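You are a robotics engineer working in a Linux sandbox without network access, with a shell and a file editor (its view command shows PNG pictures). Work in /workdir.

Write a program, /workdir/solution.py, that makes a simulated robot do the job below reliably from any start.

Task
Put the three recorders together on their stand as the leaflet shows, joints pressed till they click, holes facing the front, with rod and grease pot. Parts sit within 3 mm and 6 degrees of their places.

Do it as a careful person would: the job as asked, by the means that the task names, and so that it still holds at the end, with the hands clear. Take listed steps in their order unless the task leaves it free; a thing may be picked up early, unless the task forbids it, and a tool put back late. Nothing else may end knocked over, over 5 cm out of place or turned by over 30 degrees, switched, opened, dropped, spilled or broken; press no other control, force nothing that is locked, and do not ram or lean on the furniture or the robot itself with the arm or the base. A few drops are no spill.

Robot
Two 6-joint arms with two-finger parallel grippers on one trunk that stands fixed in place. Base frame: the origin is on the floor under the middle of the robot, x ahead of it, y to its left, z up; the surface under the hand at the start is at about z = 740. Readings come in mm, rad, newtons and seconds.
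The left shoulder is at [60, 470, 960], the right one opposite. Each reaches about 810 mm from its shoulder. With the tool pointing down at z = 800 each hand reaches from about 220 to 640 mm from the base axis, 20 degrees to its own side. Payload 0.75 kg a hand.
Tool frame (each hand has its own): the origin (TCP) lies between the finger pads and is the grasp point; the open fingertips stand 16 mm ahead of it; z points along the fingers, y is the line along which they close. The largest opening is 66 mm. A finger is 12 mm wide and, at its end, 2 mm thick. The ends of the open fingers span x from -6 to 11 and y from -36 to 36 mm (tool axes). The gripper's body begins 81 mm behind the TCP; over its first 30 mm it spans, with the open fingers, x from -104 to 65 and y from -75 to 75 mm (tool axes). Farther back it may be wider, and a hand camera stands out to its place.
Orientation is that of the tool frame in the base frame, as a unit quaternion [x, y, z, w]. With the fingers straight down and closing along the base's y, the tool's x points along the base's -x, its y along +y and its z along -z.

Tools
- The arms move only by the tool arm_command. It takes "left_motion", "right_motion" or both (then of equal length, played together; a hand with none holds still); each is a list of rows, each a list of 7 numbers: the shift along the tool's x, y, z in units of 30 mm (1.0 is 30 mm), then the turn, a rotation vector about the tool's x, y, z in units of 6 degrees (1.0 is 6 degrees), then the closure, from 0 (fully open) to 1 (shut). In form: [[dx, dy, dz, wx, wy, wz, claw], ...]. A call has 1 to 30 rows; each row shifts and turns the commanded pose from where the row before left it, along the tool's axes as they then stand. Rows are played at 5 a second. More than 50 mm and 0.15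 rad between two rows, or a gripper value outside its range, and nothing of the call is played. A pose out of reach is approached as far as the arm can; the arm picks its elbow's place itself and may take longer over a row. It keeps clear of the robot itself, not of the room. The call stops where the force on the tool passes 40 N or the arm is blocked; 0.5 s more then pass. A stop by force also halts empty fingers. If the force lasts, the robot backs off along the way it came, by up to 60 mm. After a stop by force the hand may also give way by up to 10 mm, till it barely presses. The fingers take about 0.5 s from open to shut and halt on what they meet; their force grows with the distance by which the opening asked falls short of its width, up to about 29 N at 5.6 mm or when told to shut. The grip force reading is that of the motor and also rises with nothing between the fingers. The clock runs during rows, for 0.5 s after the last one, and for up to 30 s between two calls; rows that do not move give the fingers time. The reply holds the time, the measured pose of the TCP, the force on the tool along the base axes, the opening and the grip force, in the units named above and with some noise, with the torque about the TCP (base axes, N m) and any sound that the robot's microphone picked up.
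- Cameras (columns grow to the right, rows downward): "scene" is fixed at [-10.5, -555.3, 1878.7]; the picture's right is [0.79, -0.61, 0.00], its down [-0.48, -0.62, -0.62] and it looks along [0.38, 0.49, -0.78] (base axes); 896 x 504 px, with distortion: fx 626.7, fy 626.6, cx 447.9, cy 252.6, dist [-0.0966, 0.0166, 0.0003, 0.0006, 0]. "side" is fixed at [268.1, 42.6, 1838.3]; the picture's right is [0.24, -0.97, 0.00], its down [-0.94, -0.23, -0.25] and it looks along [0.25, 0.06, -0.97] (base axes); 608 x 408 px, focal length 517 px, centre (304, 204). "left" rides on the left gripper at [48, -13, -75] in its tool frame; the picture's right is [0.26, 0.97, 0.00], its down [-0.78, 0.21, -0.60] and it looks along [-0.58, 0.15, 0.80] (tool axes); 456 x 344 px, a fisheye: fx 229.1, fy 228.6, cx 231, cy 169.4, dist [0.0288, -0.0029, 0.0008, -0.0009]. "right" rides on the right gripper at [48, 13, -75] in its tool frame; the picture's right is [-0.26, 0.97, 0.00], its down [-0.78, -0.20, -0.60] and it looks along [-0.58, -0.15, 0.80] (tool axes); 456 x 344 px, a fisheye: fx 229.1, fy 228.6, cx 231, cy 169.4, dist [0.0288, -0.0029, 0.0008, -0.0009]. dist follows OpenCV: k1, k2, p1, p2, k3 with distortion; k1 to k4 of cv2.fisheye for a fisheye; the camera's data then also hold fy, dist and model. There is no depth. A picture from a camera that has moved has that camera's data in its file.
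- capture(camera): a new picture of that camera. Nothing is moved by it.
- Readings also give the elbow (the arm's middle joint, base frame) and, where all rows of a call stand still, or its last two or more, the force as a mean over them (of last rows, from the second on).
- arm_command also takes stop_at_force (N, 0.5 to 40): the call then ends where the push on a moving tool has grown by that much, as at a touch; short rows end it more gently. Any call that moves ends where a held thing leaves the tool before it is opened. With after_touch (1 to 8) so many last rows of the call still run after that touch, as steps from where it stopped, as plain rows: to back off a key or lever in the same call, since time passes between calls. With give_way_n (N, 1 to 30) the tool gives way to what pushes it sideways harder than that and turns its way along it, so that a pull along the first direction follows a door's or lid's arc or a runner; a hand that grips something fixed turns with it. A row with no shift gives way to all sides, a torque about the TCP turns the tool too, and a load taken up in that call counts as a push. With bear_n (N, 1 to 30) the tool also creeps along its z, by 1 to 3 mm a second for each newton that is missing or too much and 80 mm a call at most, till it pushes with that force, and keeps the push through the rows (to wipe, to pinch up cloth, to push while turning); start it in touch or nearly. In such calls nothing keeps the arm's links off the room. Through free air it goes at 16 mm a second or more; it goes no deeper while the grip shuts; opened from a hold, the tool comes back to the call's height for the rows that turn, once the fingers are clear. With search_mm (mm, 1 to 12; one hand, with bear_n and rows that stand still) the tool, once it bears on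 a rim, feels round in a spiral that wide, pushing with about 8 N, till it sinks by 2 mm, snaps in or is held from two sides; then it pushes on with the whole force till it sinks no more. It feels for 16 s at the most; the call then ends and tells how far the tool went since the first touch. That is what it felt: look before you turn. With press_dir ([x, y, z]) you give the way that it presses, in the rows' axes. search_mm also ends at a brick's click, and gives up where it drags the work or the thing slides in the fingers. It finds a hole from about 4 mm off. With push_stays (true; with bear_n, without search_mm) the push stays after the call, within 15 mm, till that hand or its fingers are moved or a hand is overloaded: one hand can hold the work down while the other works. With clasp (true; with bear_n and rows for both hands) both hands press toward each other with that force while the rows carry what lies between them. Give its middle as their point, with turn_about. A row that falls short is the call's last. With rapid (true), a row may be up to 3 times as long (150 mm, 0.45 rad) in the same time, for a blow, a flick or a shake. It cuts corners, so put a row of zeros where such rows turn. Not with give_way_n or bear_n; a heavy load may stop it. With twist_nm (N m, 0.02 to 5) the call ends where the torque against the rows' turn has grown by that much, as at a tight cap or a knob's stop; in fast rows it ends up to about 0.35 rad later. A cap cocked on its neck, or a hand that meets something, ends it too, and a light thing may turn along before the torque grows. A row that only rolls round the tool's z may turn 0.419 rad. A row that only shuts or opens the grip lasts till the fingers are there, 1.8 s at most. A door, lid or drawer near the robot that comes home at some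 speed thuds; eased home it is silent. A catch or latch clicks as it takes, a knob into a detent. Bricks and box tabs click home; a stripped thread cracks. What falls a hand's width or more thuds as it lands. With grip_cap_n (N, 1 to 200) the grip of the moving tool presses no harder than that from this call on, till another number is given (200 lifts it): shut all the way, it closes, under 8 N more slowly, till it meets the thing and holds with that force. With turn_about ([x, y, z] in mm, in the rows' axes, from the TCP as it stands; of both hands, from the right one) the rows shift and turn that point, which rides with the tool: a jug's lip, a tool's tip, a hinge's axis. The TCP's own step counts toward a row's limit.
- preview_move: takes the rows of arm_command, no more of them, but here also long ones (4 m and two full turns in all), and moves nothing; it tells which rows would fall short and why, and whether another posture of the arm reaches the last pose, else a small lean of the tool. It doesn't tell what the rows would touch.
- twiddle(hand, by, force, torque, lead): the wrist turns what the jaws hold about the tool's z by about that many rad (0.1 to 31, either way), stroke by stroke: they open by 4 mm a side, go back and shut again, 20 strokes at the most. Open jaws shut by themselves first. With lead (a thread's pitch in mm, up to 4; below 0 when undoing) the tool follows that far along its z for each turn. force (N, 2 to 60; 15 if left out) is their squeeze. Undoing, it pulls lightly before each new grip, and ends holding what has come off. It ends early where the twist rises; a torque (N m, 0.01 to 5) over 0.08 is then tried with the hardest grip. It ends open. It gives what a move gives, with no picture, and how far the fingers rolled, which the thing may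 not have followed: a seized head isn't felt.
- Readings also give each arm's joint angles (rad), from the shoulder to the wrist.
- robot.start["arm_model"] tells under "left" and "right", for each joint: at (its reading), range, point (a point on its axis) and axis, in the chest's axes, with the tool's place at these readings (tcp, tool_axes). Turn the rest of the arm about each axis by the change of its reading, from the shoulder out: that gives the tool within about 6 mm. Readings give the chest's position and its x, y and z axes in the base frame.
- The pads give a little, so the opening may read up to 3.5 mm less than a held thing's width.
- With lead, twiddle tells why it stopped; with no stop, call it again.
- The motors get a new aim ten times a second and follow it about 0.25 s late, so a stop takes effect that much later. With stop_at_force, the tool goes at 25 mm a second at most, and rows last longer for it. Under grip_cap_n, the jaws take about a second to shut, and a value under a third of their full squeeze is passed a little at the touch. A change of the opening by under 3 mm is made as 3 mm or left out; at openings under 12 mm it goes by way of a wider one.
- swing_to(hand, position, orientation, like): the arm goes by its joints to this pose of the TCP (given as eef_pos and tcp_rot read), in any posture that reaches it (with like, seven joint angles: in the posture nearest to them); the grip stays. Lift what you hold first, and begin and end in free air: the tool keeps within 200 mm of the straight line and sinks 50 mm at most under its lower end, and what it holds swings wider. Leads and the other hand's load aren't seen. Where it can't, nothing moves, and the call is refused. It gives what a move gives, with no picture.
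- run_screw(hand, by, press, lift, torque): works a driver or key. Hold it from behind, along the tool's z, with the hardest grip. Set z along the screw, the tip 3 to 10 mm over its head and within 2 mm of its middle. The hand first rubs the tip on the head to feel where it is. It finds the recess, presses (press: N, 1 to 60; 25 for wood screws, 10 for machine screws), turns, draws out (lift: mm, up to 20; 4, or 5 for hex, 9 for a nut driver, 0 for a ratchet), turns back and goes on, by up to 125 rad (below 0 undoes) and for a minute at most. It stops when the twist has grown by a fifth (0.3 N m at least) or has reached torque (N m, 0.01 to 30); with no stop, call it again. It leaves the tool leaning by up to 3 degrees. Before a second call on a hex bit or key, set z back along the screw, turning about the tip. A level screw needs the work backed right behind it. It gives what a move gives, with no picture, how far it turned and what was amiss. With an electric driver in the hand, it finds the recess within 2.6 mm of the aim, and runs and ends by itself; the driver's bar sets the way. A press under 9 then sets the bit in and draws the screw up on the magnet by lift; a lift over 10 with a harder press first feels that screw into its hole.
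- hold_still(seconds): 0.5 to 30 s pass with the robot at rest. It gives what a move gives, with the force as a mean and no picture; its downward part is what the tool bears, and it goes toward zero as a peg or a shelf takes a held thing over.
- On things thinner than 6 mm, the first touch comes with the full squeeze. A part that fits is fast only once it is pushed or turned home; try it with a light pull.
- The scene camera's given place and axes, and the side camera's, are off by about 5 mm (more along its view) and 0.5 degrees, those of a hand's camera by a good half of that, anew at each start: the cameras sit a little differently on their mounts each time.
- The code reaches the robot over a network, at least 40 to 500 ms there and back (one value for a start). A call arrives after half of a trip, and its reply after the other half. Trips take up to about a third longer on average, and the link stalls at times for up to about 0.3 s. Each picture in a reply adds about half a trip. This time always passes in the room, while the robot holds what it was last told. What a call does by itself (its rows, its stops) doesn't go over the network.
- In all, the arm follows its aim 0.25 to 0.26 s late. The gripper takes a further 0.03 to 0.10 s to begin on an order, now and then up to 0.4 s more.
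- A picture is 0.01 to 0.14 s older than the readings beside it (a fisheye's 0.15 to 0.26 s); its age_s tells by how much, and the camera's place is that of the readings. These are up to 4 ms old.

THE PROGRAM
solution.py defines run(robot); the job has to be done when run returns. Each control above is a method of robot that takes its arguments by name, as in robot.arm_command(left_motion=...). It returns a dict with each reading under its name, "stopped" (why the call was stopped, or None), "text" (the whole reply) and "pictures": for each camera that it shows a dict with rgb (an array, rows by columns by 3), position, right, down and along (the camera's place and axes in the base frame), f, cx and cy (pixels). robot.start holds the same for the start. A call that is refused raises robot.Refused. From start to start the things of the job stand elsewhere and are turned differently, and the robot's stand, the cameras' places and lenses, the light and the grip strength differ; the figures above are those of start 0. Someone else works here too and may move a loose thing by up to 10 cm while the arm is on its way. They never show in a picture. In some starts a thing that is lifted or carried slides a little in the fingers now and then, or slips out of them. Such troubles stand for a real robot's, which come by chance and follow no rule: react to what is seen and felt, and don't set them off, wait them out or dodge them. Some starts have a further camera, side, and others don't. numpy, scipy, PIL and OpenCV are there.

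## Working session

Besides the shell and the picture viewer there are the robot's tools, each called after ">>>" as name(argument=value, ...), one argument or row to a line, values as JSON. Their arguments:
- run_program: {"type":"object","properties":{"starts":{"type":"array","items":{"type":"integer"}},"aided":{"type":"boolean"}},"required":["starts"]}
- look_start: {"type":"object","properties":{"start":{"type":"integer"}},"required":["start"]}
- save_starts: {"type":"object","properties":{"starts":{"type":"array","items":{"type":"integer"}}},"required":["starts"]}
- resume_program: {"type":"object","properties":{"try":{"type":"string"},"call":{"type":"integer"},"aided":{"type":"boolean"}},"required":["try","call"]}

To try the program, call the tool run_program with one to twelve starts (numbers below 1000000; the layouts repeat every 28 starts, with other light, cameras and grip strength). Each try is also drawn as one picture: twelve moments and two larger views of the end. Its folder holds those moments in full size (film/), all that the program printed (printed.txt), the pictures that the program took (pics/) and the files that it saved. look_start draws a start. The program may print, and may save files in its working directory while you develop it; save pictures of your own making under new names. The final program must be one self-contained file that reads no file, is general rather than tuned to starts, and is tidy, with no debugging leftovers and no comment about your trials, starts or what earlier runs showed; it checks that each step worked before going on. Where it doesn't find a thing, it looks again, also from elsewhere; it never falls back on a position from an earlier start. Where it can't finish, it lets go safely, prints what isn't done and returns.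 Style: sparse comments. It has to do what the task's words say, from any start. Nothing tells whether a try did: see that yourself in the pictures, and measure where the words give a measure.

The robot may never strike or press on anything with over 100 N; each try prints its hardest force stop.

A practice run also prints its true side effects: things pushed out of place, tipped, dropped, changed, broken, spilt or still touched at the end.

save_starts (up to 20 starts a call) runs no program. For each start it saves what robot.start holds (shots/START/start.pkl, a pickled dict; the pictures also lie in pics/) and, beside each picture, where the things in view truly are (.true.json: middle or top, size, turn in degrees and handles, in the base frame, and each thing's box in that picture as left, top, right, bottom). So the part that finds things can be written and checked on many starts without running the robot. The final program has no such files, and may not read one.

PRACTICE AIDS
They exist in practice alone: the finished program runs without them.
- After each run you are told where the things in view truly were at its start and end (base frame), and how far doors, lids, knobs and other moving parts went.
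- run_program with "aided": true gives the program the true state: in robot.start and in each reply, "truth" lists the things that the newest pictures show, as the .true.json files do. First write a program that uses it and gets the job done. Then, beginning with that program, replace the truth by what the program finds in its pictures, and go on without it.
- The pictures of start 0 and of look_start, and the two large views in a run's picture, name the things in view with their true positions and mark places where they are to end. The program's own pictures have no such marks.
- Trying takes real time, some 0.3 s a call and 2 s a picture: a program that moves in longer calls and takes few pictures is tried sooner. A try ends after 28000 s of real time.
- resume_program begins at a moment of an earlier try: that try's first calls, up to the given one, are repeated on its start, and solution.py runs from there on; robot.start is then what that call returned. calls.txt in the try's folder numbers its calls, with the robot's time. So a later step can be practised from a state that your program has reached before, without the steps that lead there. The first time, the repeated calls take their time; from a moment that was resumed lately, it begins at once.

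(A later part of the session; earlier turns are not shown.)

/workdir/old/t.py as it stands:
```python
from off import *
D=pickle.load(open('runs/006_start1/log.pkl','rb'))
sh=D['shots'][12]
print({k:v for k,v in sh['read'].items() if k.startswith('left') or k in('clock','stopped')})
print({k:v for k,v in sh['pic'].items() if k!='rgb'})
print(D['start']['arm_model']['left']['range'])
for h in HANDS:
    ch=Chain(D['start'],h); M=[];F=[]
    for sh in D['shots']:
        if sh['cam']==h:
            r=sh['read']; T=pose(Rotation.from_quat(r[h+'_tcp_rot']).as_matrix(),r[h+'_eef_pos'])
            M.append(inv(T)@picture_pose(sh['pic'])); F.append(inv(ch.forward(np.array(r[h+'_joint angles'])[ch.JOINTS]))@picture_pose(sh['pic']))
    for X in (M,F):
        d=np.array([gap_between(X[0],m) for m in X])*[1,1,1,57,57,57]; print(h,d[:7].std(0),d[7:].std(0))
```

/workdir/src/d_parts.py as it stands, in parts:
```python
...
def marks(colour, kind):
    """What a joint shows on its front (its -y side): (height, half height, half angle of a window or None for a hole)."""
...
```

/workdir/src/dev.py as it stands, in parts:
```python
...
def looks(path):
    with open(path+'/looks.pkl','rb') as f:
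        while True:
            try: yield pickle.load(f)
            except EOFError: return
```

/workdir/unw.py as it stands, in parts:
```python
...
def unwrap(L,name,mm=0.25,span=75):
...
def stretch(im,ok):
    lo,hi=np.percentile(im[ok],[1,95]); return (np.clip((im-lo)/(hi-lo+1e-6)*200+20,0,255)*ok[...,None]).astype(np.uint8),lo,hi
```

```bash
cd /workdir/src; cat k_job.py dev.py; cd ..; cat mv.py rolls.py unw.py
```

```text
from j_watch import *

# ---------------------------------------------------------------- the job

SIZES = ("black", "cream", "brown")
ORDER = [c + " foot" for c in SIZES] + ["pot"] + [c + " middle" for c in SIZES] + ["rod"] + [c + " head" for c in SIZES]


class Job(Watch):

    def __init__(self, robot):
        super().__init__(robot)
        self.grasps = {self.things[name]: Grasps(self.things[name]) for name in ORDER}
        self.done = []

    def seat(self, thing):
        """What thing goes on, its place there, and how deep it enters."""
        stand = self.stand.pose
        if thing.kind == "foot":
            return self.stand, stand @ shift(PEGS[thing.colour][0], 0, STAND_TOP), PEGS[thing.colour][2] - STAND_TOP
        if thing.kind == "pot":
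            return self.stand, stand @ shift(*RING, STAND_TOP), 6.0
        if thing.kind == "rod":
            return self.stand, stand @ shift(*SOCKET, STAND_TOP), 38.0
        below = self.things[thing.colour + (" foot" if thing.kind == "middle" else " middle")]
        depth = (LOW_TENON if thing.kind == "middle" else TOP_TENON) * SCALES[thing.colour][0]
        return below, pose(stand[:3, :3], apply(below.pose, EZ * (below.length - depth))), depth

    def placings(self, arm, thing):
        """The cost of setting thing on its seat with each of its grasps."""
        grasps = self.grasps[thing]
        _, place, depth = self.seat(thing)
        cost = berths(self.world, arm, thing, place, grasps.poses, grasps.opening, depth + 20)[0] + grasps.cost
        return cost if thing.colour in SIZES and thing.marks_seen else grasps.any_way_round(cost)

    def best(self, cost, n):
        order = np.argsort(cost + self.rng.uniform(0, 1.0, len(cost)))[:n]
        return order[np.isfinite(cost[order])]

    def exchange(self, thing, giver, holds, hold_cost, cost):
        """The best hand-over from one of holds to a grasp of the other hand: (cost, hold, grasp, postures)."""
        grasps = self.grasps[thing]
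        i, j = (a.ravel() for a in np.meshgrid(self.best(hold_cost, 30), self.best(cost, 2400 // min(len(holds), 30))))
        if len(i):
            spare = apart(holds[i], grasps.poses[j], grasps.opening)
            total = np.where(spare > 1.5, hold_cost[i] + cost[j] + 4 * short_of(spare, 10, 8) ** 2, np.inf)
            for k in self.best(total, 8):
                extra, q = meeting(self.world, thing, {giver.name: holds[i[k]], self.other(giver).name: grasps.poses[j[k]]}, self.rng)
                if q:
                    return total[k] + extra, i[k], j[k], q
        return np.inf, None, None, None

    def choose_pick(self, thing):
        grasps, ways = self.grasps[thing], []
        placing = {arm: self.placings(arm, thing) for arm in self.arms.values()}
        for arm in self.arms.values():
            cost, q = berths(self.world, arm, thing, thing.pose, grasps.poses, grasps.opening, 45)
            if thing.kind == "foot" and not thing.marks_seen:
                cost = cost + (90 - grasps.tilt) / 10
            direct = cost + placing[arm]
            cost = cost + grasps.cost
            ways.append((direct.min(), arm, direct.argmin(), q))
            ways.append((cost.min() + 30, arm, cost.argmin(), q))
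            if direct.min() > 5:
                total, k, _, _ = self.exchange(thing, arm, grasps.poses, cost, placing[self.other(arm)])
                ways.append((total + 4, arm, k, q))
        trace("ways", *[f"{w[1].name[0]} {w[0]:.1f}" for w in ways])
        cost, arm, k, q = min(ways, key=lambda way: way[0])
        if not np.isfinite(cost):
            raise Trouble(f"no hand can reach the {thing.name}")
        return arm, k, q[1, k]

    def hold(self, arm, thing):
        """Note that thing now sits between the arm's fingers."""
        L = inv(arm.pose) @ thing.pose
        axis = L[:3, 2]
        pinch = L[:3, 3] - axis * (L[:3, 3] @ axis)
        R = rot(np.cross(axis, unit(axis * (1, 0, 1))))
        roll = self.world.doubt(thing, arm, thing.pose)[5, 5]
        self.world.put(thing, arm, pose(R, pinch * (1, 0, 1) - R @ pinch) @ L, np.r_[np.zeros(5), np.sqrt(roll)])
        arm.load, arm.span = thing, arm.gap
        self.unsettle(thing, 1.0)

    def close_in(self, arm, thing, k, before):
        """Bring the open fingers round thing, and shut them."""
        grasps = self.grasps[thing]
        G, expected = grasps.poses[k], thing.pose
        self.go(arm, before)
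        self.grip(arm, grasps.opening)
        seen = False
        for back in (BACK_OFF - 8, 0):
            seen |= thing in self.look(arm.name)
            if not thing.known or np.linalg.norm(thing.pose[:3, 3] - expected[:3, 3]) > 15 or abs(gap_between(thing.pose, expected)[3:5]).max() > 0.3:
                raise Trouble(f"the {thing.name} has moved")
            G = G if back else G
            if back:
                self.settle(arm, thing.pose @ G @ shift(z=-back), within=1.5, tries=2)
        if not seen:
            trace("UNSEEN", thing.name)
        if self.glide(arm, thing.pose @ G, 0.4):
            self.glide(arm, arm.pose @ shift(z=-BACK_OFF))
            raise Trouble(f"the hand met something at the {thing.name}")
        off = self.settle(arm, thing.pose @ G)
        self.grip(arm, 0)
        width = girth(thing, grasps.height[k])
        trace("took", thing.name, arm.name, "h %.0f tilt %.0f off %.1f gap %.1f of %.1f" % (grasps.height[k], grasps.tilt[k], off, arm.gap, width))
        if not max(width - 7, 0.25 * width) < arm.gap < width + 3:
            self.let_go(arm, thing)
            raise Trouble(f"the fingers missed the {thing.name}")

    def let_go(self, arm, thing):
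        arm.load = None
        self.grip(arm, self.grasps[thing].opening)
        self.glide(arm, arm.pose @ shift(z=-BACK_OFF), 0.5)

    def pick(self, thing):
        arm, k, before = self.choose_pick(thing)
        self.close_in(arm, thing, k, before)
        self.hold(arm, thing)
        self.glide(arm, moved(arm.pose, EZ * 45), 0.4)
        self.look(arm.name)

    def hand_over(self, thing, k, q):
        giver = thing.parent
        taker = self.other(giver)
        self.go(giver, q[giver.name][0])
        self.unsettle(thing, 1.0)
        self.look(giver.name)
        self.close_in(taker, thing, k, q[taker.name][1])
        self.hold(taker, thing)
        self.let_go(giver, thing)
        self.look(giver.name)
        self.look(taker.name)

    def approach(self, thing):
        """The best way to set thing on its seat from the present grasp: cost, turn about the seat and posture above it."""
        _, place, depth = self.seat(thing)
        turns = turn(2, np.arange(1 if thing.colour in SIZES else 36) * 10 * DEG)
        cost, q = berths(self.world, thing.parent, thing, place @ turns, inv(thing.local)[None], self.grasps[thing].opening, depth + 14)
        k = cost.argmin()
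        return cost[k], turns[k], q[2, k]

    def regrasp(self, thing):
        """Pass thing from hand to hand until it is held so that it can be set on its seat."""
        grasps = self.grasps[thing]
        for passes in range(4):
            giver, direct = thing.parent, self.approach(thing)[0]
            if direct < 7 + 3 * passes:
                return
            held = (giver, inv(thing.local)[None], np.zeros(1))
            cost, _, k, q = self.exchange(thing, *held, self.placings(self.other(giver), thing))
            trace("regrasp", thing.name, "direct %.1f over %.1f" % (direct, cost))
            if direct < cost + 4:
                return
            if q is None:
                back = grasps.poses[self.best(self.placings(giver, thing), 12)]
                some = self.best(grasps.cost, 300)
                i, j = (a.ravel() for a in np.meshgrid(np.arange(len(back)), some))
                cost = np.full(len(grasps.cost), np.inf)
                if len(back):
                    room = apart(back[i], grasps.poses[j], grasps.opening).reshape(len(some), -1)
                    cost[some] = grasps.cost[some] + 6 * np.mean(room < 8, 1)
                _, _, k, q = self.exchange(thing, *held, cost)
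            if q is not None:
                self.hand_over(thing, k, q)
        raise Trouble(f"no grasp lets a hand set the {thing.name} in its place")

    def present(self, thing, azimuth):
        """Show the free hand's camera this side of the held thing."""
        holder = thing.parent
        viewer, held = self.other(holder), inv(thing.local)
        spot = heading(azimuth) * 0.6 * thing.radius + EZ * 0.58 * thing.length
        n = 300
        facing = spin(2, azimuth + self.rng.normal(0, 0.1, n)) @ spin(1, -np.pi / 2 + self.rng.normal(0.2, 0.25, n))
        facing = facing @ spin(2, self.rng.uniform(-np.pi, np.pi, n))
        distance = self.rng.uniform(85, 135, n)
        C = pose(facing, spot - facing[:, :, 2] * distance[:, None]) @ turn(0, -self.rng.uniform(12, 30, n) * DEG)
        V = C @ inv(self.world.cameras[viewer.name].local)
        V[0] = turn(2, azimuth - self.shown) @ inv(thing.pose) @ viewer.pose if self.shown is not None else V[0]
        spare = np.minimum(apart(np.broadcast_to(held, V.shape), V, max(viewer.gap, holder.gap)),
                           clearance(V, hand_balls(viewer.gap), [(thing.solids, np.eye(4))], floor=False))
        cost = np.where(spare > 12, distance / 15 - 10 * (np.arange(n) == 0) * (self.shown is not None), np.inf)
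        for k in self.best(cost, 10):
            _, q = meeting(self.world, thing, {holder.name: held, viewer.name: V[k]}, self.rng, np.array([thing.pose, viewer.pose @ inv(V[k])]))
            if q:
                if np.abs(q[holder.name][0] - holder.q).max() > 0.02:
                    self.go(holder, q[holder.name][0])
                if np.abs(q[viewer.name][0] - viewer.q).max() > 0.02:
                    self.travel(viewer, q[viewer.name][0])
                self.shown = azimuth
                trace("present", k, "%.0f" % distance[k])
                return self.look(viewer.name)

    def orient(self, thing):
        """Turn a held thing before the other hand's camera until its holes are found."""
        self.shown = None
        for k in range(6):
            self.present(thing, k * 60 * DEG)

    def observe(self, thing, base, point):
        """Have the free hand look at point, where thing is about to meet base."""
        arm = self.other(thing.parent)
        prior = self.world.doubt(thing, base, pose(p=point))[:2, :2]
        cost, q, C = viewpoints(self.world, arm, point, (125, 330), (5, 45), 22, self.rng, 1500)
        if not len(q):
            return
        sight = point - C[:, :3, 3]
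        distance = np.linalg.norm(sight, axis=1)
        across = unit(np.cross(sight, EZ))[:, :2] / (0.15 + distance / 500)[:, None]
        left = np.trace(np.linalg.inv(np.linalg.inv(prior) + across[:, :, None] * across[:, None]), axis1=1, axis2=2)
        score = 6 * np.sqrt(left / np.trace(prior)) + 0.3 * cost + distance / 150 + 0.3 * np.abs(q - arm.q).max(1)
        points = point + np.array([(x, y, z) for x, y in ((6, 0), (-6, 0), (0, 6), (0, -6)) for z in (-30, -12, 10, 25, 50)])
        order = np.argsort(score)[:40]
        score = [score[k] - 5 * in_sight(self.world, arm, C[k, :3, 3], points, thing.radius + 12) for k in order]
        self.travel(arm, q[order[np.argmin(score)]])
        self.look(arm.name)

    def line_up(self, thing):
        """Bring thing just above its seat. Returns its place."""
        arm = thing.parent
        cost, around, above = self.approach(thing)
        self.go(arm, above)
        self.unsettle(thing, 1.5)
        self.look(arm.name)
        for k in range(4):
            base, place, depth = self.seat(thing)
            mouth = apply(place, EZ * (depth + 3))
            doubt = np.sqrt(np.linalg.eigvalsh(self.world.doubt(thing, base, pose(p=mouth))[:2, :2]))
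            trace("doubt", doubt)
            if k and doubt[1] < 0.6:
                break
            self.observe(thing, base, mouth)
        base, place, depth = self.seat(thing)
        self.settle(arm, place @ around @ shift(z=depth + 4) @ inv(thing.local), thing.local[:3, 3])
        return place @ around

    def insert(self, thing):
        arm, place = thing.parent, self.line_up(thing)
        base, _, depth = self.seat(thing)

        def at(z):
            return place @ shift(z=z) @ inv(thing.local)

        def height():
            return apply(inv(place), thing.pose[:3, 3])[2]

        clicks = thing.kind in ("middle", "head")
        self.glide(arm, at(depth - 7), 0.15)
        trace("entered %.1f of %.1f" % (height(), depth), apply(inv(place), thing.pose[:3, 3])[:2], self.reply[arm.name + "_force"])
        if clicks:
            if depth > 13 and height() < depth - 3:
                self.glide(arm, at(5), 0.15)
            for k in range(14):
                heard = self.reply.get("heard")
                force = self.reply.get(arm.name + "_mean force", EZ)[2]
                if heard or force > 33 or height() < -10 or k > 3 and height() > depth - 2:
                    break
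                self.bear(arm, at(height()), 3)
            trace("pressed", k, heard, force, "%.1f" % height())
            seated = bool(heard)
        else:
            if height() > depth - 3:
                self.bear(arm, at(height()), 3)
            if height() < depth - 3:
                self.glide(arm, at(-0.5), 0.25)
                for _ in range(2):
                    if height() > 1.5:
                        self.bear(arm, at(height() - 1), 2)
            trace("lowered %.1f" % height(), self.reply[arm.name + "_force"])
            seated = height() < 3
        self.relax(arm)
        if not seated:
            self.glide(arm, at(depth + 14), 0.25)
            raise Trouble(f"the {thing.name} did not go home")
        self.seated(thing)
        self.let_go(arm, thing)
        self.look(arm.name)

    def seated(self, thing):
        base, place, _ = self.seat(thing)
        roll = np.sqrt(self.world.doubt(thing, self.stand, thing.pose)[5, 5] + (2 * DEG) ** 2)
        local = flat(*apply(inv(base.pose), place[:3, 3]), yaw_of(inv(base.pose) @ thing.pose))
        self.world.put(thing, base, local, np.r_[spread((0.6, 0.6, 0.2) if base is self.stand else 0.2, 0.3)[:5], roll])
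        self.world.loosen(self.stand, spread((0.3, 0.3, 0), (0, 0, 0.1)))
        if base is not self.stand:
            self.world.loosen(self.things[thing.colour + " foot"], spread((0.5, 0.5, 0), (0.3, 0.3, 2)))
        self.done.append(thing.name)

    def install(self, thing):
        for _ in range(6):
            try:
                self.find(self.missing())
                if thing.parent not in self.arms.values():
                    self.pick(thing)
                if thing.colour in SIZES and not thing.marks_seen:
                    self.orient(thing)
                self.regrasp(thing)
                self.insert(thing)
            except Trouble as trouble:
                print(trouble)
            if thing.name in self.done:
                return
        raise Trouble(f"gave up on the {thing.name}")
"""Development helpers: not part of the final program."""
from h_motion import *
import pickle,time,sys; sys.path.insert(0,"/workdir")
np.set_printoptions(precision=2,suppress=True,linewidth=170)
NAMES={'recorder stand':'stand','long felted rest':'long rest','short felted rest':'short rest','cork grease pot':'pot','cleaning rod':'rod','recorder leaflet':'leaflet'}
def short(n): return NAMES.get(n,n.replace(' joint',''))
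def truths(lst): return {short(t['name']):t for t in lst or []}
def seed(W,T,s=1.0):
    T=dict(T)
    for r,(size,things) in RESTS.items():
        for n,(x,y,*_) in things.items():
            if r not in T and n in T: T[r]=dict(yaw=T[n]['yaw'],centre=np.array(T[n]['centre'])-spin(2,T[n]['yaw']*DEG)@(x,y,0))
    T.setdefault('leaflet',dict(centre=(795,190,0),yaw=-90))
    for n,th in W.things.items():
        if n in T and (n in('stand','pot','leaflet') or 'rest' in n or 'foot' in n):
            t=T[n]; W.put(th,None,flat(t['centre'][0],t['centre'][1],740,t['yaw']*DEG),spread((s,s,0.05),(0.02,0.02,s/2)))
    for r,(size,things) in RESTS.items():
        for n,(x,y,*_) in things.items():
            th=W.things[n]; W.put(th,W.things[r],pose(spin(0,-np.pi/2),(x,y-th.length/2,CRADLE_Z)),spread((0.3,0.3,0.7),(0.2,0.2,1)))
def overlay(W,view,scale=2,spacing=2,gain=1.0,robot=False):
    C=W.cameras[view.camera].pose; scene=W.scene(view.camera)
    E=Edges(view,C,scene,range(len(W.placed())),spacing)
    im=cv2.resize(np.clip(view.rgb*gain,0,255).astype(np.uint8),None,fx=scale,fy=scale,interpolation=cv2.INTER_CUBIC)
    for p in (E.pixels+0.5)*scale-0.5: im[int(round(p[1])),int(round(p[0]))]=(0,255,0)
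    if robot:
        for solids,T in scene[len(W.placed()):]:
            for s in solids:
                P=apply(T,s.outline((C[:3,3]-T[:3,3])@T[:3,:3],2/view.lens.f[0])[0]); P=P[(P-C[:3,3])@C[:3,2]>5]
                px=view.project(C,P); px=px[view.inside(px)]
                for p in (px+0.5)*scale-0.5: im[int(round(p[1])),int(round(p[0]))]=(255,0,255)
    return im
def look_pose(target,az,el,dist,up=True):
    d=-(heading(az)*np.cos(el)+EZ*np.sin(el))
    cam=np.array(target)-d*dist
    u=unit(EZ-d*d[2])*(1 if up else -1)
    a=np.arctan2(48,91)
    z=d*np.cos(a)+u*np.sin(a); x=u*np.cos(a)-d*np.sin(a)
    return tool_pose(cam,z,x)@shift(-48,0,75)
class Spy:
    """wraps the robot, logs all calls"""
    def __init__(self,robot):
        self.r=robot; self.start=robot.start; self.Refused=robot.Refused; self.log=[]; self.n=0; self.truth=truths(robot.start.get('truth'))
    def __getattr__(self,name):
        def f(**kw):
            r=getattr(self.r,name)(**kw); self.n+=1
            self.truth.update(truths(r.get('truth')))
            self.last=r; self.log.append((name,kw,{k:v for k,v in r.items() if k not in('pictures','truth')})); return r
        return f
    def save(self): pickle.dump(dict(start=self.start,log=self.log),open('log.pkl','wb'))
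from k_job import *
from mont import montage
import gzip,traceback
class DevJob(Job):
    """Job with truth comparison, picture overlays and checkpoints"""
    def __init__(self,robot):
        super().__init__(Spy(robot)); self.base=0
    def look(self,camera):
        W=self.world; reps=[]; fit=W.fit
        W.fit=lambda *a: (reps.append(fit(*a)),reps[-1])[1]
        try: seen=super().look(camera)
        finally: del W.fit
        v=self.view; rep=reps[0]; n=self.base+self.robot.n
        cv2.imwrite('ov_%04d_%s.jpg'%(n,camera),overlay(W,v,2 if camera in HANDS else 1,3)[...,::-1],[1,92])
        T=truths(self.robot.last.get('truth'))
        held=[a.load for a in self.arms.values() if a.load]
        with open('looks.pkl','ab') as f: pickle.dump(dict(n=n,camera=camera,picture=self.robot.last['pictures'][camera],C=W.cameras[camera].pose,
            poses={t.name:t.pose for t in W.placed()},robot=[T for _,T in W.scene(camera)[len(W.placed()):]],truth=T,held=[t.name for t in held],seen=[t.name for t in seen]),f)
        print('   #%d %s'%(n,camera),' '.join('%s:%d/%.1f'%(t.name,k,f) for t,(k,f) in rep.items() if f<0.35 and k>20 or t in held),*[self.err(t,T) for t in held])
        return seen
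    def err(self,t,T=None):
        T=T if T is not None else self.robot.truth
        if t.name not in T or not t.known: return '-'
        tilt=np.arccos(np.clip(t.pose[2,2],-1,1))/DEG
        g=self.stand.middle-self.robot.truth['stand']['centre'] if self.stand.known and 'stand' in self.robot.truth and t is not self.stand else 0
        return '[%s %s tilt %.1f/%s yaw %.1f/%s]'%(t.name,np.round(t.middle-T[t.name]['centre']-g,1),tilt,T[t.name].get('tilt'),yaw_of(t.pose)/DEG,T[t.name]['yaw'])
    def checkpoint(self,tag):
        r=self.robot; n=self.base+r.n; self.robot=None; b=self.base; self.base=n; v=self.view; self.view=None
        pickle.dump(self,open('cp_%s.pkl'%tag.replace(' ','_'),'wb')); self.robot=r; self.base=b; self.view=v
        print('== checkpoint',tag,'call',n,'clock',self.reply['clock'],'cpu %.0f'%time.process_time())
def resume(robot,path):
    J=pickle.load(open(path,'rb')); J.robot=Spy(robot); J.world.note(robot.start); return J
def looks(path):
    with open(path+'/looks.pkl','rb') as f:
        while True:
            try: yield pickle.load(f)
            except EOFError: return
import sys,glob,cv2
from mont import montage
run=sys.argv[1]; ims=[];lab=[]; sc=1; cols=2
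for a in sys.argv[2:]:
    if a[0]=='s': sc=float(a[1:]); continue
    if a[0]=='c': cols=int(a[1:]); continue
    for f in sorted(glob.glob(f'runs/{run}*/ov_{int(a):04d}_*.*g')): ims.append(cv2.imread(f)[...,::-1]); lab.append(a)
montage(ims,cols,'v/a.png',sc,lab)
from unw import *
import glob
class Th: pass
def run(runs,kinds):
  for r in runs:
    for L in looks(r):
      if L['camera'] not in HANDS: continue
      for n in L['seen']:
        if n.split()[-1] not in kinds: continue
        t=Node(n,SH[n]); t.local=L['poses'][n]; tr=L['truth'].get(n)
        if tr is None: continue
        if abs(t.local[2,2])>0.98: t.local=t.local@turn(2,tr['yaw']*DEG-yaw_of(t.local))
        elif n in L['held']: continue
        v=View(L['camera'],L['picture']); t0=time.time()
        like,px=match_marks(v,L['C'],scene_of(L),t)
        if px.max()>0: yield r,L,t,like,px,time.time()-t0
if __name__=='__main__':
  res={}
  for r,L,t,like,px,dt in run(sum([sorted(glob.glob('runs/'+a+'*')) for a in sys.argv[2:]],[]),sys.argv[1].split(',')):
    near=abs(ROLLS)<7*DEG; far=(abs(ROLLS)>14*DEG)&(px>0)
    e=apply(inv(t.pose),L['C'][:3,3])
    k=np.flatnonzero(near)[like[near].argmax()]; a,b,c=like[k-1:k+2]
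    err=(ROLLS[k]/DEG+(a-c)/(a-2*b+c-1e-9)) if px[k-1:k+2].min()>0 else np.nan
    res.setdefault(t.name,[]).append('%s#%d az%4.0f px%4.0f true %.2f err %4.1f | px%4.0f other %.2f'%(r[5:].replace('_start',':'),L['n'],np.degrees(np.arctan2(e[0],-e[1])),px[90],b,err,px.max(),like[far].max() if far.any() else 0))
  for n,l in sorted(res.items()):
    print(n); print('\n'.join('   '.join(l[i:i+2]) for i in range(0,min(len(l),int(30)),2)))
import sys; sys.path.insert(0,'src')
from dev import *
SH=shapes()
def scene_of(L):
    sc=[(SH[n],T) for n,T in L['poses'].items()]
    parts=[PLATFORM]
    for h in HANDS: parts+=[FINGERS[1],FINGERS[-1]]+([] if h==L['camera'] else [PALM,FOREARM,UPPER_ARM])
    return sc+list(zip(parts,L['robot']))
def unwrap(L,name,mm=0.25,span=75):
    v=View(L['camera'],L['picture']); T=L['poses'][name]; s=SH[name][0]; C=L['C']
    first,last=np.argmin(s.z+1e-2*(s.r==0)-1e-3*s.r),np.argmax(s.z)+1
    z=np.arange(1,s.z.max()-1,mm); r=np.interp(z,s.z[first:last],s.r[first:last])
    a=(np.arange(-span,span,1.0)-90)*DEG
    P=apply(T,(heading(a)[None]*r[:,None,None]+z[:,None,None]*EZ).reshape(-1,3))
    px=v.project(C,P); d=cast(scene_of(L),C[:3,3],unit(P-C[:3,3]))[0]
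    ok=(d>np.linalg.norm(P-C[:3,3],axis=1)-1)&v.inside(px,1)
    e=apply(inv(T),C[:3,3])
    return sample(v.rgb,px.reshape(len(z),-1,2)),ok.reshape(len(z),-1),z,e
def stretch(im,ok):
    lo,hi=np.percentile(im[ok],[1,95]); return (np.clip((im-lo)/(hi-lo+1e-6)*200+20,0,255)*ok[...,None]).astype(np.uint8),lo,hi
```

View /workdir/start0/pics/000_scene.png

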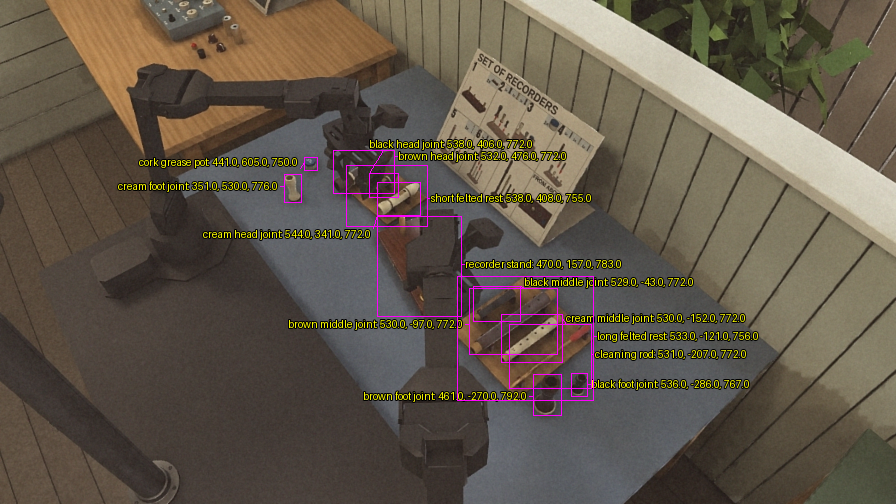

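```bash
cd /workdir; ls runs; ls runs/015_start1 | head -60; ls old old/*; cat t.py; cat prof.py; rm -f ba1.pkl ba2.pkl; df -h . | tail -1
```

```text
003_start13
004_start0
005_start0
006_start1
006_start2
006_start9
007_start22
008_start22
009_start22
010_start22
011_start22
012_start22
013_start22
014_start1
014_start9
015_start1
015_start2
015_start21
015_start7
calls.txt
film
film.png
log.pkl
looks.pkl
ov_0003_scene.jpg
ov_0004_side.jpg
ov_0006_left.jpg
ov_0009_left.jpg
ov_0011_right.jpg
ov_0013_left.jpg
ov_0015_right.jpg
ov_0017_left.jpg
ov_0019_left.jpg
ov_0021_left.jpg
ov_0024_right.jpg
ov_0026_right.jpg
ov_0029_right.jpg
ov_0032_right.jpg
ov_0037_left.jpg
ov_0039_left.jpg
ov_0042_right.jpg
ov_0045_right.jpg
ov_0047_right.jpg
pics
printed.txt
solution.py
old/armfit.py
old/ba.py
old/dump.py
old/j_job_draft.py
old/mont.py
old/off.py
old/shapes.py
old/solution.py
old/t.py

old:
armfit.py
ba.py
dump.py
j_job_draft.py
mont.py
off.py
shapes.py
solution.py
src0
t.py

old/src0:
__pycache__
a_geom.py
b_kin.py
c_solid.py
dev.py
from unw import *
for r in ('015_start1','015_start7'):
  for L in looks('runs/'+r):
    if L['n']>30:
      for n in L['poses']:
        if 'foot' in n and np.linalg.norm(L['poses'][n][:3,3]-L['C'][:3,3])<200:
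            k,m=SCALES[n.split()[0]]
            im,ok,z,e=unwrap(L,n,0.15)
            rho=np.hypot((z[:,None]-83.7*m),np.arange(-75,75)*DEG*17.1*k)/k
            if ok[rho<5].mean()<0.9: continue
            print(L['n'],n,'d%.0f'%np.linalg.norm(e-EZ*84*m),' '.join('%d/%d/%d'%tuple(im[(rho>a)&(rho<a+0.6)].mean(0)) for a in np.arange(0.6,5.5,0.6)))
from unw import *
import glob
# silhouette offsets (mm, outward) along z for each turned thing
def profile(runs,names,maxd=170):
    acc={}
    for r in runs:
      for L in looks(r):
        if L['camera'] not in HANDS: continue
        for n in names:
            if n not in L['seen']: continue
            T=L['poses'][n]; s=SH[n][0]; C=L['C']; e=apply(inv(T),C[:3,3]); c=e-EZ*s.z.max()/2
            if np.linalg.norm(c)>maxd or abs(c[2])>0.35*np.linalg.norm(c): continue
            v=View(L['camera'],L['picture']); sc=scene_of(L)
            first,last=np.argmin(s.z+1e-2*(s.r==0)-1e-3*s.r),np.argmax(s.z)+1
            z=np.arange(1,s.z.max(),1.0); r=np.interp(z,s.z[first:last],s.r[first:last]); d=np.arange(-3,3.01,0.1)
            R=r[:,None]+d; out=[]
            for side in (1,-1):
                a=np.arctan2(e[1],e[0])+side*np.arccos(R/np.hypot(*e[:2]))
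                P=apply(T,(heading(a)*R[...,None]+z[:,None,None]*EZ).reshape(-1,3)); px=v.project(C,P).reshape(len(z),-1,2)
                paint=cast(sc,C[:3,3],unit(P-C[:3,3]))[1].reshape(len(z),-1)
                im=sample(v.rgb,px)**1.8; g=np.linalg.norm(cv2.GaussianBlur(np.gradient(im,axis=1),(9,1),2),axis=-1)
                k=g.argmax(1); step=np.linalg.norm(tones(im[:,-3]**(1/1.8))-tones(im[:,8]**(1/1.8)),axis=-1)
                ok=v.inside(px).all(1)&(paint!=PAINT['robot']).all(1)&(step>0.4)&(k>3)&(k<len(d)-4)
                out.append(np.where(ok,r+d[k],np.nan))
            acc.setdefault(n,(z,r,[]))[2].append(np.mean(out,0))
    return acc
if __name__=='__main__':
    import warnings; warnings.simplefilter('ignore')
    acc=profile(sum([glob.glob('runs/'+a+'*') for a in sys.argv[2:]],[]),[c+' '+sys.argv[1] for c in SCALES])
    im=np.full((900,1800,3),255,np.uint8)
    for (n,(z,r,m)),col in zip(sorted(acc.items()),((0,0,0),(0,0,200),(0,160,0))):
        k,l=SCALES[n.split()[0]]; sx=1750/(z[-1]/l); print(n,len(m))
        for row in m:
            for a,b in zip(z,row):
                if np.isfinite(b): cv2.circle(im,(int(a/l*sx),int(900-(b/k-6)*55)),2,col,-1)
        cv2.polylines(im,[np.c_[z/l*sx,900-(r/k-6)*55].astype(np.int32)],False,col,1)
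    for a in range(0,230,10): cv2.line(im,(int(a*sx),0),(int(a*sx),900),(220,220,220)); cv2.putText(im,str(a),(int(a*sx),895),0,0.5,(0,0,0))
    for b in range(7,23): cv2.line(im,(0,900-(b-6)*55),(1800,900-(b-6)*55),(220,220,220)); cv2.putText(im,str(b),(0,900-(b-6)*55),0,0.5,(0,0,0))
    cv2.imwrite('v/a.png',cv2.resize(im,None,fx=0.75,fy=0.75,interpolation=cv2.INTER_AREA))
/dev/vda        252G  2.3G   79G   3% /
```

```bash
cd /workdir; export OMP_NUM_THREADS=1 OPENBLAS_NUM_THREADS=1; time python3 rolls.py middle,head 014 015 | cut -c1-170 | awk 'NR<100' 
```

```text
black head
014:1#6 az  18 px 157 true 0.84 err -1.6 | px 165 other 0.35   014:1#11 az  61 px   0 true 0.00 err  nan | px  25 other 0.63
014:1#13 az  -5 px 227 true 0.87 err -2.8 | px 229 other 0.48   014:1#17 az -44 px   0 true 0.00 err  nan | px 225 other 0.55
014:1#26 az  69 px   0 true 0.00 err  nan | px  78 other 0.07   014:9#6 az  20 px 195 true 0.93 err -1.9 | px 208 other 0.37
014:9#13 az -19 px 179 true 0.93 err -0.6 | px 191 other 0.35   014:9#17 az -46 px   0 true 0.00 err  nan | px 232 other 0.60
014:9#30 az  57 px   0 true 0.00 err  nan | px  72 other 0.66   015:1#6 az  19 px 158 true 0.85 err -1.4 | px 166 other 0.37
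015:1#11 az  61 px   0 true 0.00 err  nan | px  25 other 0.64   015:1#13 az  -6 px 226 true 0.86 err -2.4 | px 228 other 0.47
015:1#17 az -44 px   0 true 0.00 err  nan | px 223 other 0.55   015:1#26 az  70 px   0 true 0.00 err  nan | px  77 other -0.02
015:1#29 az  55 px   0 true 0.00 err  nan | px  66 other -0.09   015:2#6 az -17 px 169 true 0.96 err -2.0 | px 178 other 0.44
015:2#21 az   4 px 112 true 0.95 err -0.3 | px 113 other 0.39   015:2#25 az -39 px   0 true 0.86 err -7.6 | px  85 other 0.70
015:2#29 az -45 px   0 true 0.00 err  nan | px  47 other -0.04   015:2#45 az -26 px  85 true 0.92 err -1.6 | px  95 other 0.45
015:21#6 az   4 px 180 true 0.92 err -0.6 | px 180 other 0.40   015:21#12 az  -4 px 171 true 0.90 err  2.2 | px 171 other 0.47
015:21#18 az -21 px 228 true 0.94 err -0.9 | px 246 other 0.38   015:21#22 az -28 px 111 true 0.91 err -1.8 | px 125 other 0.45
015:21#26 az -40 px   0 true 0.87 err  nan | px  80 other 0.60   015:21#32 az -21 px 102 true 0.91 err -3.0 | px 110 other 0.52
015:21#38 az  14 px 110 true 0.93 err -0.7 | px 113 other 0.41   015:21#40 az  70 px   0 true 0.00 err  nan | px  25 other 0.27
015:7#6 az -13 px 190 true 0.89 err -0.7 | px 196 other 0.34   015:7#12 az  57 px   0 true 0.00 err  nan | px  54 other 0.56
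black middle
014:1#9 az -11 px 116 true 0.51 err  4.0 | px 118 other 0.45   014:1#11 az  35 px  28 true -0.12 err 91.7 | px  35 other 0.47
014:1#24 az  18 px 110 true 0.15 err -4.5 | px 116 other 0.52   014:1#29 az -32 px 128 true 0.45 err  5.4 | px 150 other 0.29
014:1#47 az -44 px 115 true 0.38 err  1.5 | px 194 other 0.49   014:1#51 az -44 px 141 true 0.06 err  nan | px 197 other 0.51
014:1#56 az -45 px 142 true 0.73 err  nan | px 198 other 0.39   014:1#60 az -45 px 143 true 0.17 err  1.4 | px 198 other 0.27
014:1#65 az -45 px   0 true 0.00 err  nan | px  21 other 0.11   014:9#9 az -13 px  92 true 0.84 err  0.5 | px  94 other 0.46
014:9#11 az  27 px  59 true 0.75 err -0.3 | px  66 other 0.37   014:9#23 az  61 px   0 true 0.00 err  nan | px 136 other 0.18
014:9#26 az -46 px   0 true 0.47 err  nan | px  52 other 0.26   014:9#30 az -18 px 165 true 0.77 err  7.2 | px 197 other 0.27
014:9#48 az -40 px   0 true 0.00 err  nan | px  23 other 0.27   014:9#56 az -34 px  73 true 0.60 err  4.6 | px  79 other 0.66
015:1#9 az -11 px 115 true 0.63 err  2.9 | px 118 other 0.38   015:1#11 az  35 px  29 true -0.36 err 141.7 | px  35 other 0.55
015:1#24 az  18 px 110 true 0.61 err -5.7 | px 115 other 0.37   015:1#29 az -15 px 257 true 0.63 err -0.3 | px 265 other 0.56
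015:2#9 az -27 px 117 true 0.58 err  1.3 | px 130 other 0.27   015:2#11 az  46 px   0 true 0.25 err  nan | px  73 other 0.53
015:2#13 az  -8 px 188 true 0.55 err  2.6 | px 190 other 0.50   015:2#23 az   9 px  69 true 0.83 err  1.1 | px  69 other 0.27
015:2#37 az  29 px  54 true 0.76 err -0.9 | px  62 other 0.21   015:2#43 az   9 px  25 true 0.85 err  1.5 | px  26 other -0.06
015:2#47 az  29 px  28 true 0.84 err -5.9 | px  32 other 0.42   015:21#8 az -14 px  79 true 0.38 err  5.6 | px  82 other 0.42
015:21#10 az  34 px  59 true 0.63 err -8.4 | px  71 other 0.39   015:21#20 az  24 px 141 true 0.20 err -2.4 | px 155 other 0.52
brown head
014:1#6 az  31 px 354 true 0.90 err -2.2 | px 418 other 0.20   014:1#11 az  64 px   0 true 0.00 err  nan | px  67 other 0.22
014:1#13 az  11 px 651 true 0.92 err -1.5 | px 666 other 0.27   014:1#17 az -29 px 822 true 0.88 err -1.1 | px 949 other 0.39
014:1#26 az  72 px   0 true 0.00 err  nan | px 180 other 0.15   014:9#6 az  33 px 422 true 0.95 err -1.2 | px 498 other 0.23
014:9#13 az  -4 px 636 true 0.96 err -1.5 | px 637 other 0.31   014:9#17 az -31 px 885 true 0.91 err  0.0 | px1043 other 0.31
014:9#30 az  61 px   0 true 0.00 err  nan | px 167 other 0.39   015:1#6 az  31 px 355 true 0.88 err -1.7 | px 418 other 0.23
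015:1#11 az  64 px   0 true 0.00 err  nan | px  68 other 0.27   015:1#13 az  11 px 655 true 0.93 err -1.7 | px 665 other 0.30
015:1#17 az -29 px 814 true 0.88 err -0.8 | px 940 other 0.35   015:1#26 az  73 px   0 true 0.00 err  nan | px 177 other 0.09
015:2#6 az  -1 px   0 true 0.00 err  nan | px 519 other 0.04   015:2#21 az  18 px 297 true 0.86 err  0.7 | px 312 other 0.34
015:2#25 az -28 px 256 true 0.94 err  0.5 | px 290 other 0.31   015:2#29 az -36 px 130 true 0.87 err  nan | px 161 other 0.35
015:2#35 az -18 px 171 true 0.92 err  1.0 | px 180 other 0.37   015:2#41 az  -2 px 410 true 0.91 err  1.7 | px 411 other 0.32
015:2#45 az -15 px 305 true 0.97 err  0.1 | px 314 other 0.37   015:21#6 az  18 px   0 true 0.00 err  nan | px 494 other 0.21
015:21#12 az  14 px 500 true 0.91 err -0.6 | px 515 other 0.34   015:21#26 az -32 px 251 true 0.94 err -1.8 | px 296 other 0.44
015:21#32 az -10 px 365 true 0.96 err -0.4 | px 371 other 0.34   015:21#38 az  26 px 267 true 0.94 err -0.2 | px 297 other 0.33
015:21#40 az  71 px   0 true 0.00 err  nan | px  64 other 0.46   015:21#46 az -38 px   0 true 0.92 err  nan | px 426 other 0.45
015:7#6 az   2 px 628 true 0.93 err  0.0 | px 628 other 0.24   015:7#18 az -35 px 873 true 0.91 err -1.9 | px1079 other 0.31
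brown middle
014:1#9 az -22 px 233 true 0.94 err  0.9 | px 251 other 0.25   014:1#11 az  27 px 253 true 0.89 err -1.9 | px 282 other 0.28
014:1#15 az  45 px  98 true 0.87 err  2.4 | px 141 other 0.33   014:1#21 az -70 px   0 true 0.00 err  nan | px 102 other 0.26
014:1#24 az   4 px 393 true 0.94 err -0.2 | px 394 other 0.34   014:1#29 az -41 px 223 true 0.82 err -1.5 | px 291 other 0.25
014:1#47 az -51 px  30 true 0.88 err -1.1 | px 122 other 0.41   014:1#51 az -52 px  30 true 0.86 err  nan | px 302 other 0.41
014:1#56 az -52 px  30 true 0.83 err -1.6 | px 182 other 0.24   014:1#60 az -52 px  30 true 0.82 err -2.4 | px 182 other 0.30
014:1#65 az -52 px  30 true 0.89 err  nan | px 177 other 0.69   014:9#9 az -24 px 223 true 0.96 err -0.2 | px 244 other 0.11
014:9#11 az  17 px 274 true 0.94 err  0.5 | px 288 other 0.24   014:9#21 az -64 px   0 true 0.00 err  nan | px  89 other 0.34
014:9#23 az  54 px   0 true 0.64 err  nan | px 379 other 0.35   014:9#26 az -53 px   0 true 0.68 err  nan | px 196 other 0.14
014:9#45 az  54 px   0 true 0.00 err  nan | px 117 other 0.20   014:9#56 az -46 px 150 true 0.87 err -0.8 | px 216 other 0.25
015:1#11 az  27 px 254 true 0.85 err -1.2 | px 282 other 0.24   015:1#15 az  46 px  98 true 0.87 err  3.5 | px 141 other 0.31
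015:1#21 az -70 px   0 true 0.00 err  nan | px 102 other 0.22   015:1#24 az   4 px 390 true 0.95 err -0.1 | px 391 other 0.22
015:2#11 az  38 px 238 true 0.92 err -0.1 | px 357 other 0.23   015:2#13 az -19 px 272 true 0.91 err  1.1 | px 290 other 0.32
015:2#17 az  22 px  82 true 0.90 err  1.0 | px 121 other 0.04   015:2#23 az  -3 px   0 true 0.00 err  nan | px 122 other 0.21
015:2#27 az  12 px 285 true 0.92 err  0.1 | px 291 other 0.23   015:2#33 az -59 px   0 true 0.00 err  nan | px  38 other 0.35
015:2#37 az  20 px 115 true 0.95 err -0.2 | px 122 other 0.29   015:21#8 az -25 px 164 true 0.87 err -0.5 | px 183 other 0.20
cream head
014:1#6 az   5 px 288 true 0.94 err -0.1 | px 288 other 0.22   014:1#11 az  58 px   0 true 0.00 err  nan | px  45 other -0.05
014:1#13 az -20 px 303 true 0.95 err -0.7 | px 322 other 0.26   014:1#17 az -54 px   0 true 0.00 err  nan | px 249 other 0.07
014:1#26 az  65 px   0 true 0.00 err  nan | px 166 other 0.49   014:1#29 az  43 px   0 true 0.00 err  nan | px 170 other -0.16
014:9#6 az   5 px 367 true 0.94 err -0.9 | px 368 other 0.28   014:9#13 az -31 px 210 true 0.93 err -1.4 | px 248 other 0.35
014:9#17 az -55 px   0 true 0.00 err  nan | px 252 other 0.33   014:9#19 az  45 px   0 true 0.00 err  nan | px 229 other 0.33
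014:9#21 az   7 px 505 true 0.95 err -1.3 | px 510 other 0.27   014:9#30 az  51 px   0 true 0.00 err  nan | px 147 other 0.59
015:1#6 az   5 px 289 true 0.93 err -0.5 | px 289 other 0.24   015:1#11 az  58 px   0 true 0.00 err  nan | px  45 other 0.17
015:1#13 az -20 px 301 true 0.95 err -0.5 | px 320 other 0.24   015:1#17 az -53 px   0 true 0.00 err  nan | px 247 other 0.07
015:1#26 az  66 px   0 true 0.00 err  nan | px 163 other 0.04   015:1#29 az  48 px   0 true 0.00 err  nan | px 127 other 0.48
015:2#6 az -30 px 204 true 0.91 err -3.1 | px 236 other 0.49   015:2#13 az  52 px   0 true 0.00 err  nan | px 110 other 0.69
015:2#21 az -10 px 172 true 0.82 err -1.5 | px 174 other 0.29   015:2#25 az -47 px   0 true 0.00 err  nan | px 112 other 0.48
015:2#45 az -35 px 104 true 0.86 err -2.9 | px 128 other 0.49   015:2#53 az  16 px 277 true 0.92 err  0.0 | px 288 other 0.22
015:21#6 az  -9 px 276 true 0.93 err -2.1 | px 280 other 0.37   015:21#12 az -20 px   0 true 0.00 err  nan | px 211 other -0.26
015:21#18 az -34 px 252 true 0.90 err -3.5 | px 305 other 0.49   015:21#22 az -38 px   0 true 0.88 err  nan | px 165 other 0.45
015:21#26 az -47 px   0 true 0.00 err  nan | px 103 other 0.25   015:21#32 az -30 px 129 true 0.83 err -3.0 | px 150 other 0.43
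cream middle
014:1#9 az -32 px   0 true 0.00 err  nan | px  24 other 0.12   014:1#11 az  18 px 202 true 0.97 err -0.3 | px 212 other 0.19
014:1#15 az  39 px  90 true 0.93 err  0.0 | px 114 other 0.23   014:1#24 az -10 px 261 true 0.98 err -0.5 | px 265 other 0.36
014:1#29 az -48 px  21 true 0.81 err  nan | px 106 other 0.34   014:1#47 az -57 px   0 true 0.00 err  nan | px  75 other 0.45
014:1#51 az -57 px   0 true 0.00 err  nan | px 111 other 0.29   014:1#56 az -58 px   0 true 0.00 err  nan | px  43 other 0.48
014:1#60 az -58 px   0 true 0.00 err  nan | px  43 other 0.56   014:1#65 az -58 px   0 true 0.00 err  nan | px 111 other 0.36
014:9#11 az   7 px 211 true 0.94 err -0.2 | px 212 other 0.18   014:9#15 az  30 px  27 true 0.97 err  1.8 | px  32 other 0.61
014:9#23 az  45 px 221 true 0.94 err  0.1 | px 318 other 0.29   014:9#26 az -58 px   0 true 0.00 err  nan | px  57 other 0.38
014:9#34 az  52 px   0 true 0.85 err  nan | px 147 other 0.41   014:9#37 az  53 px   0 true 0.64 err  nan | px 113 other 0.41
014:9#45 az  45 px 232 true 0.95 err -0.3 | px 334 other 0.32   014:9#53 az -55 px   0 true 0.00 err  nan | px  28 other 0.39
014:9#56 az -54 px   0 true 0.68 err  nan | px 147 other 0.36   015:1#11 az  17 px 202 true 0.97 err -0.5 | px 213 other 0.36
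015:1#15 az  39 px  87 true 0.92 err  1.3 | px 114 other 0.37   015:1#24 az -10 px 259 true 0.97 err -1.1 | px 263 other 0.38
015:2#11 az  28 px 247 true 0.96 err -0.3 | px 280 other 0.52   015:2#13 az -29 px 153 true 0.95 err -2.9 | px 174 other 0.39
015:2#17 az  14 px  68 true 0.94 err  0.8 | px  71 other -0.02   015:2#27 az   1 px 208 true 0.96 err -0.7 | px 208 other 0.38
015:2#43 az -13 px 116 true 0.94 err -2.3 | px 118 other 0.36   015:2#47 az  10 px 157 true 0.95 err -0.8 | px 159 other 0.14
015:21#10 az  14 px 234 true 0.94 err -0.9 | px 241 other 0.38   015:21#14 az  31 px 116 true 0.96 err -0.4 | px 137 other 0.43
real	0m8.806s
user	0m7.368s
sys	0m0.090s
```

```bash
cd /workdir; export OMP_NUM_THREADS=1 OPENBLAS_NUM_THREADS=1; cat > t.py <<'E'
from unw import *
import glob
ims=[]
for r in sorted(glob.glob('runs/01[45]*')):
  for L in looks(r):
    n='black middle'
    if L['camera'] in HANDS and n in L['seen']:
        im,ok,z,e=unwrap(L,n,0.2,60)
        d=np.linalg.norm(e-EZ*60); az=np.degrees(np.arctan2(e[0],-e[1]))
        if ok.mean()>0.6 and abs(az)<35: ims.append((d,az,stretch(im,ok)[0][::-1],r))
ims.sort(key=lambda a:a[0])
print([(int(a[0]),int(a[1]),a[3][5:]) for a in ims[:12]])
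out=np.concatenate([a[2] for a in ims[:12]],1)
for z,h,_ in marks('black','middle'): out[int(len(out)-(z-1)/0.2),::8]=(0,255,0)
cv2.imwrite('v/a.png',out[...,::-1])
E
python3 t.py
```

```text
[(215, -14, '015_start1'), (225, 5, '015_start7'), (269, -7, '015_start2'), (270, 23, '015_start21'), (270, -10, '014_start1'), (271, -11, '015_start1'), (276, -32, '014_start1'), (297, -26, '015_start2'), (301, -12, '014_start9'), (301, 8, '015_start2'), (318, 33, '015_start21'), (321, 27, '014_start9')]
```

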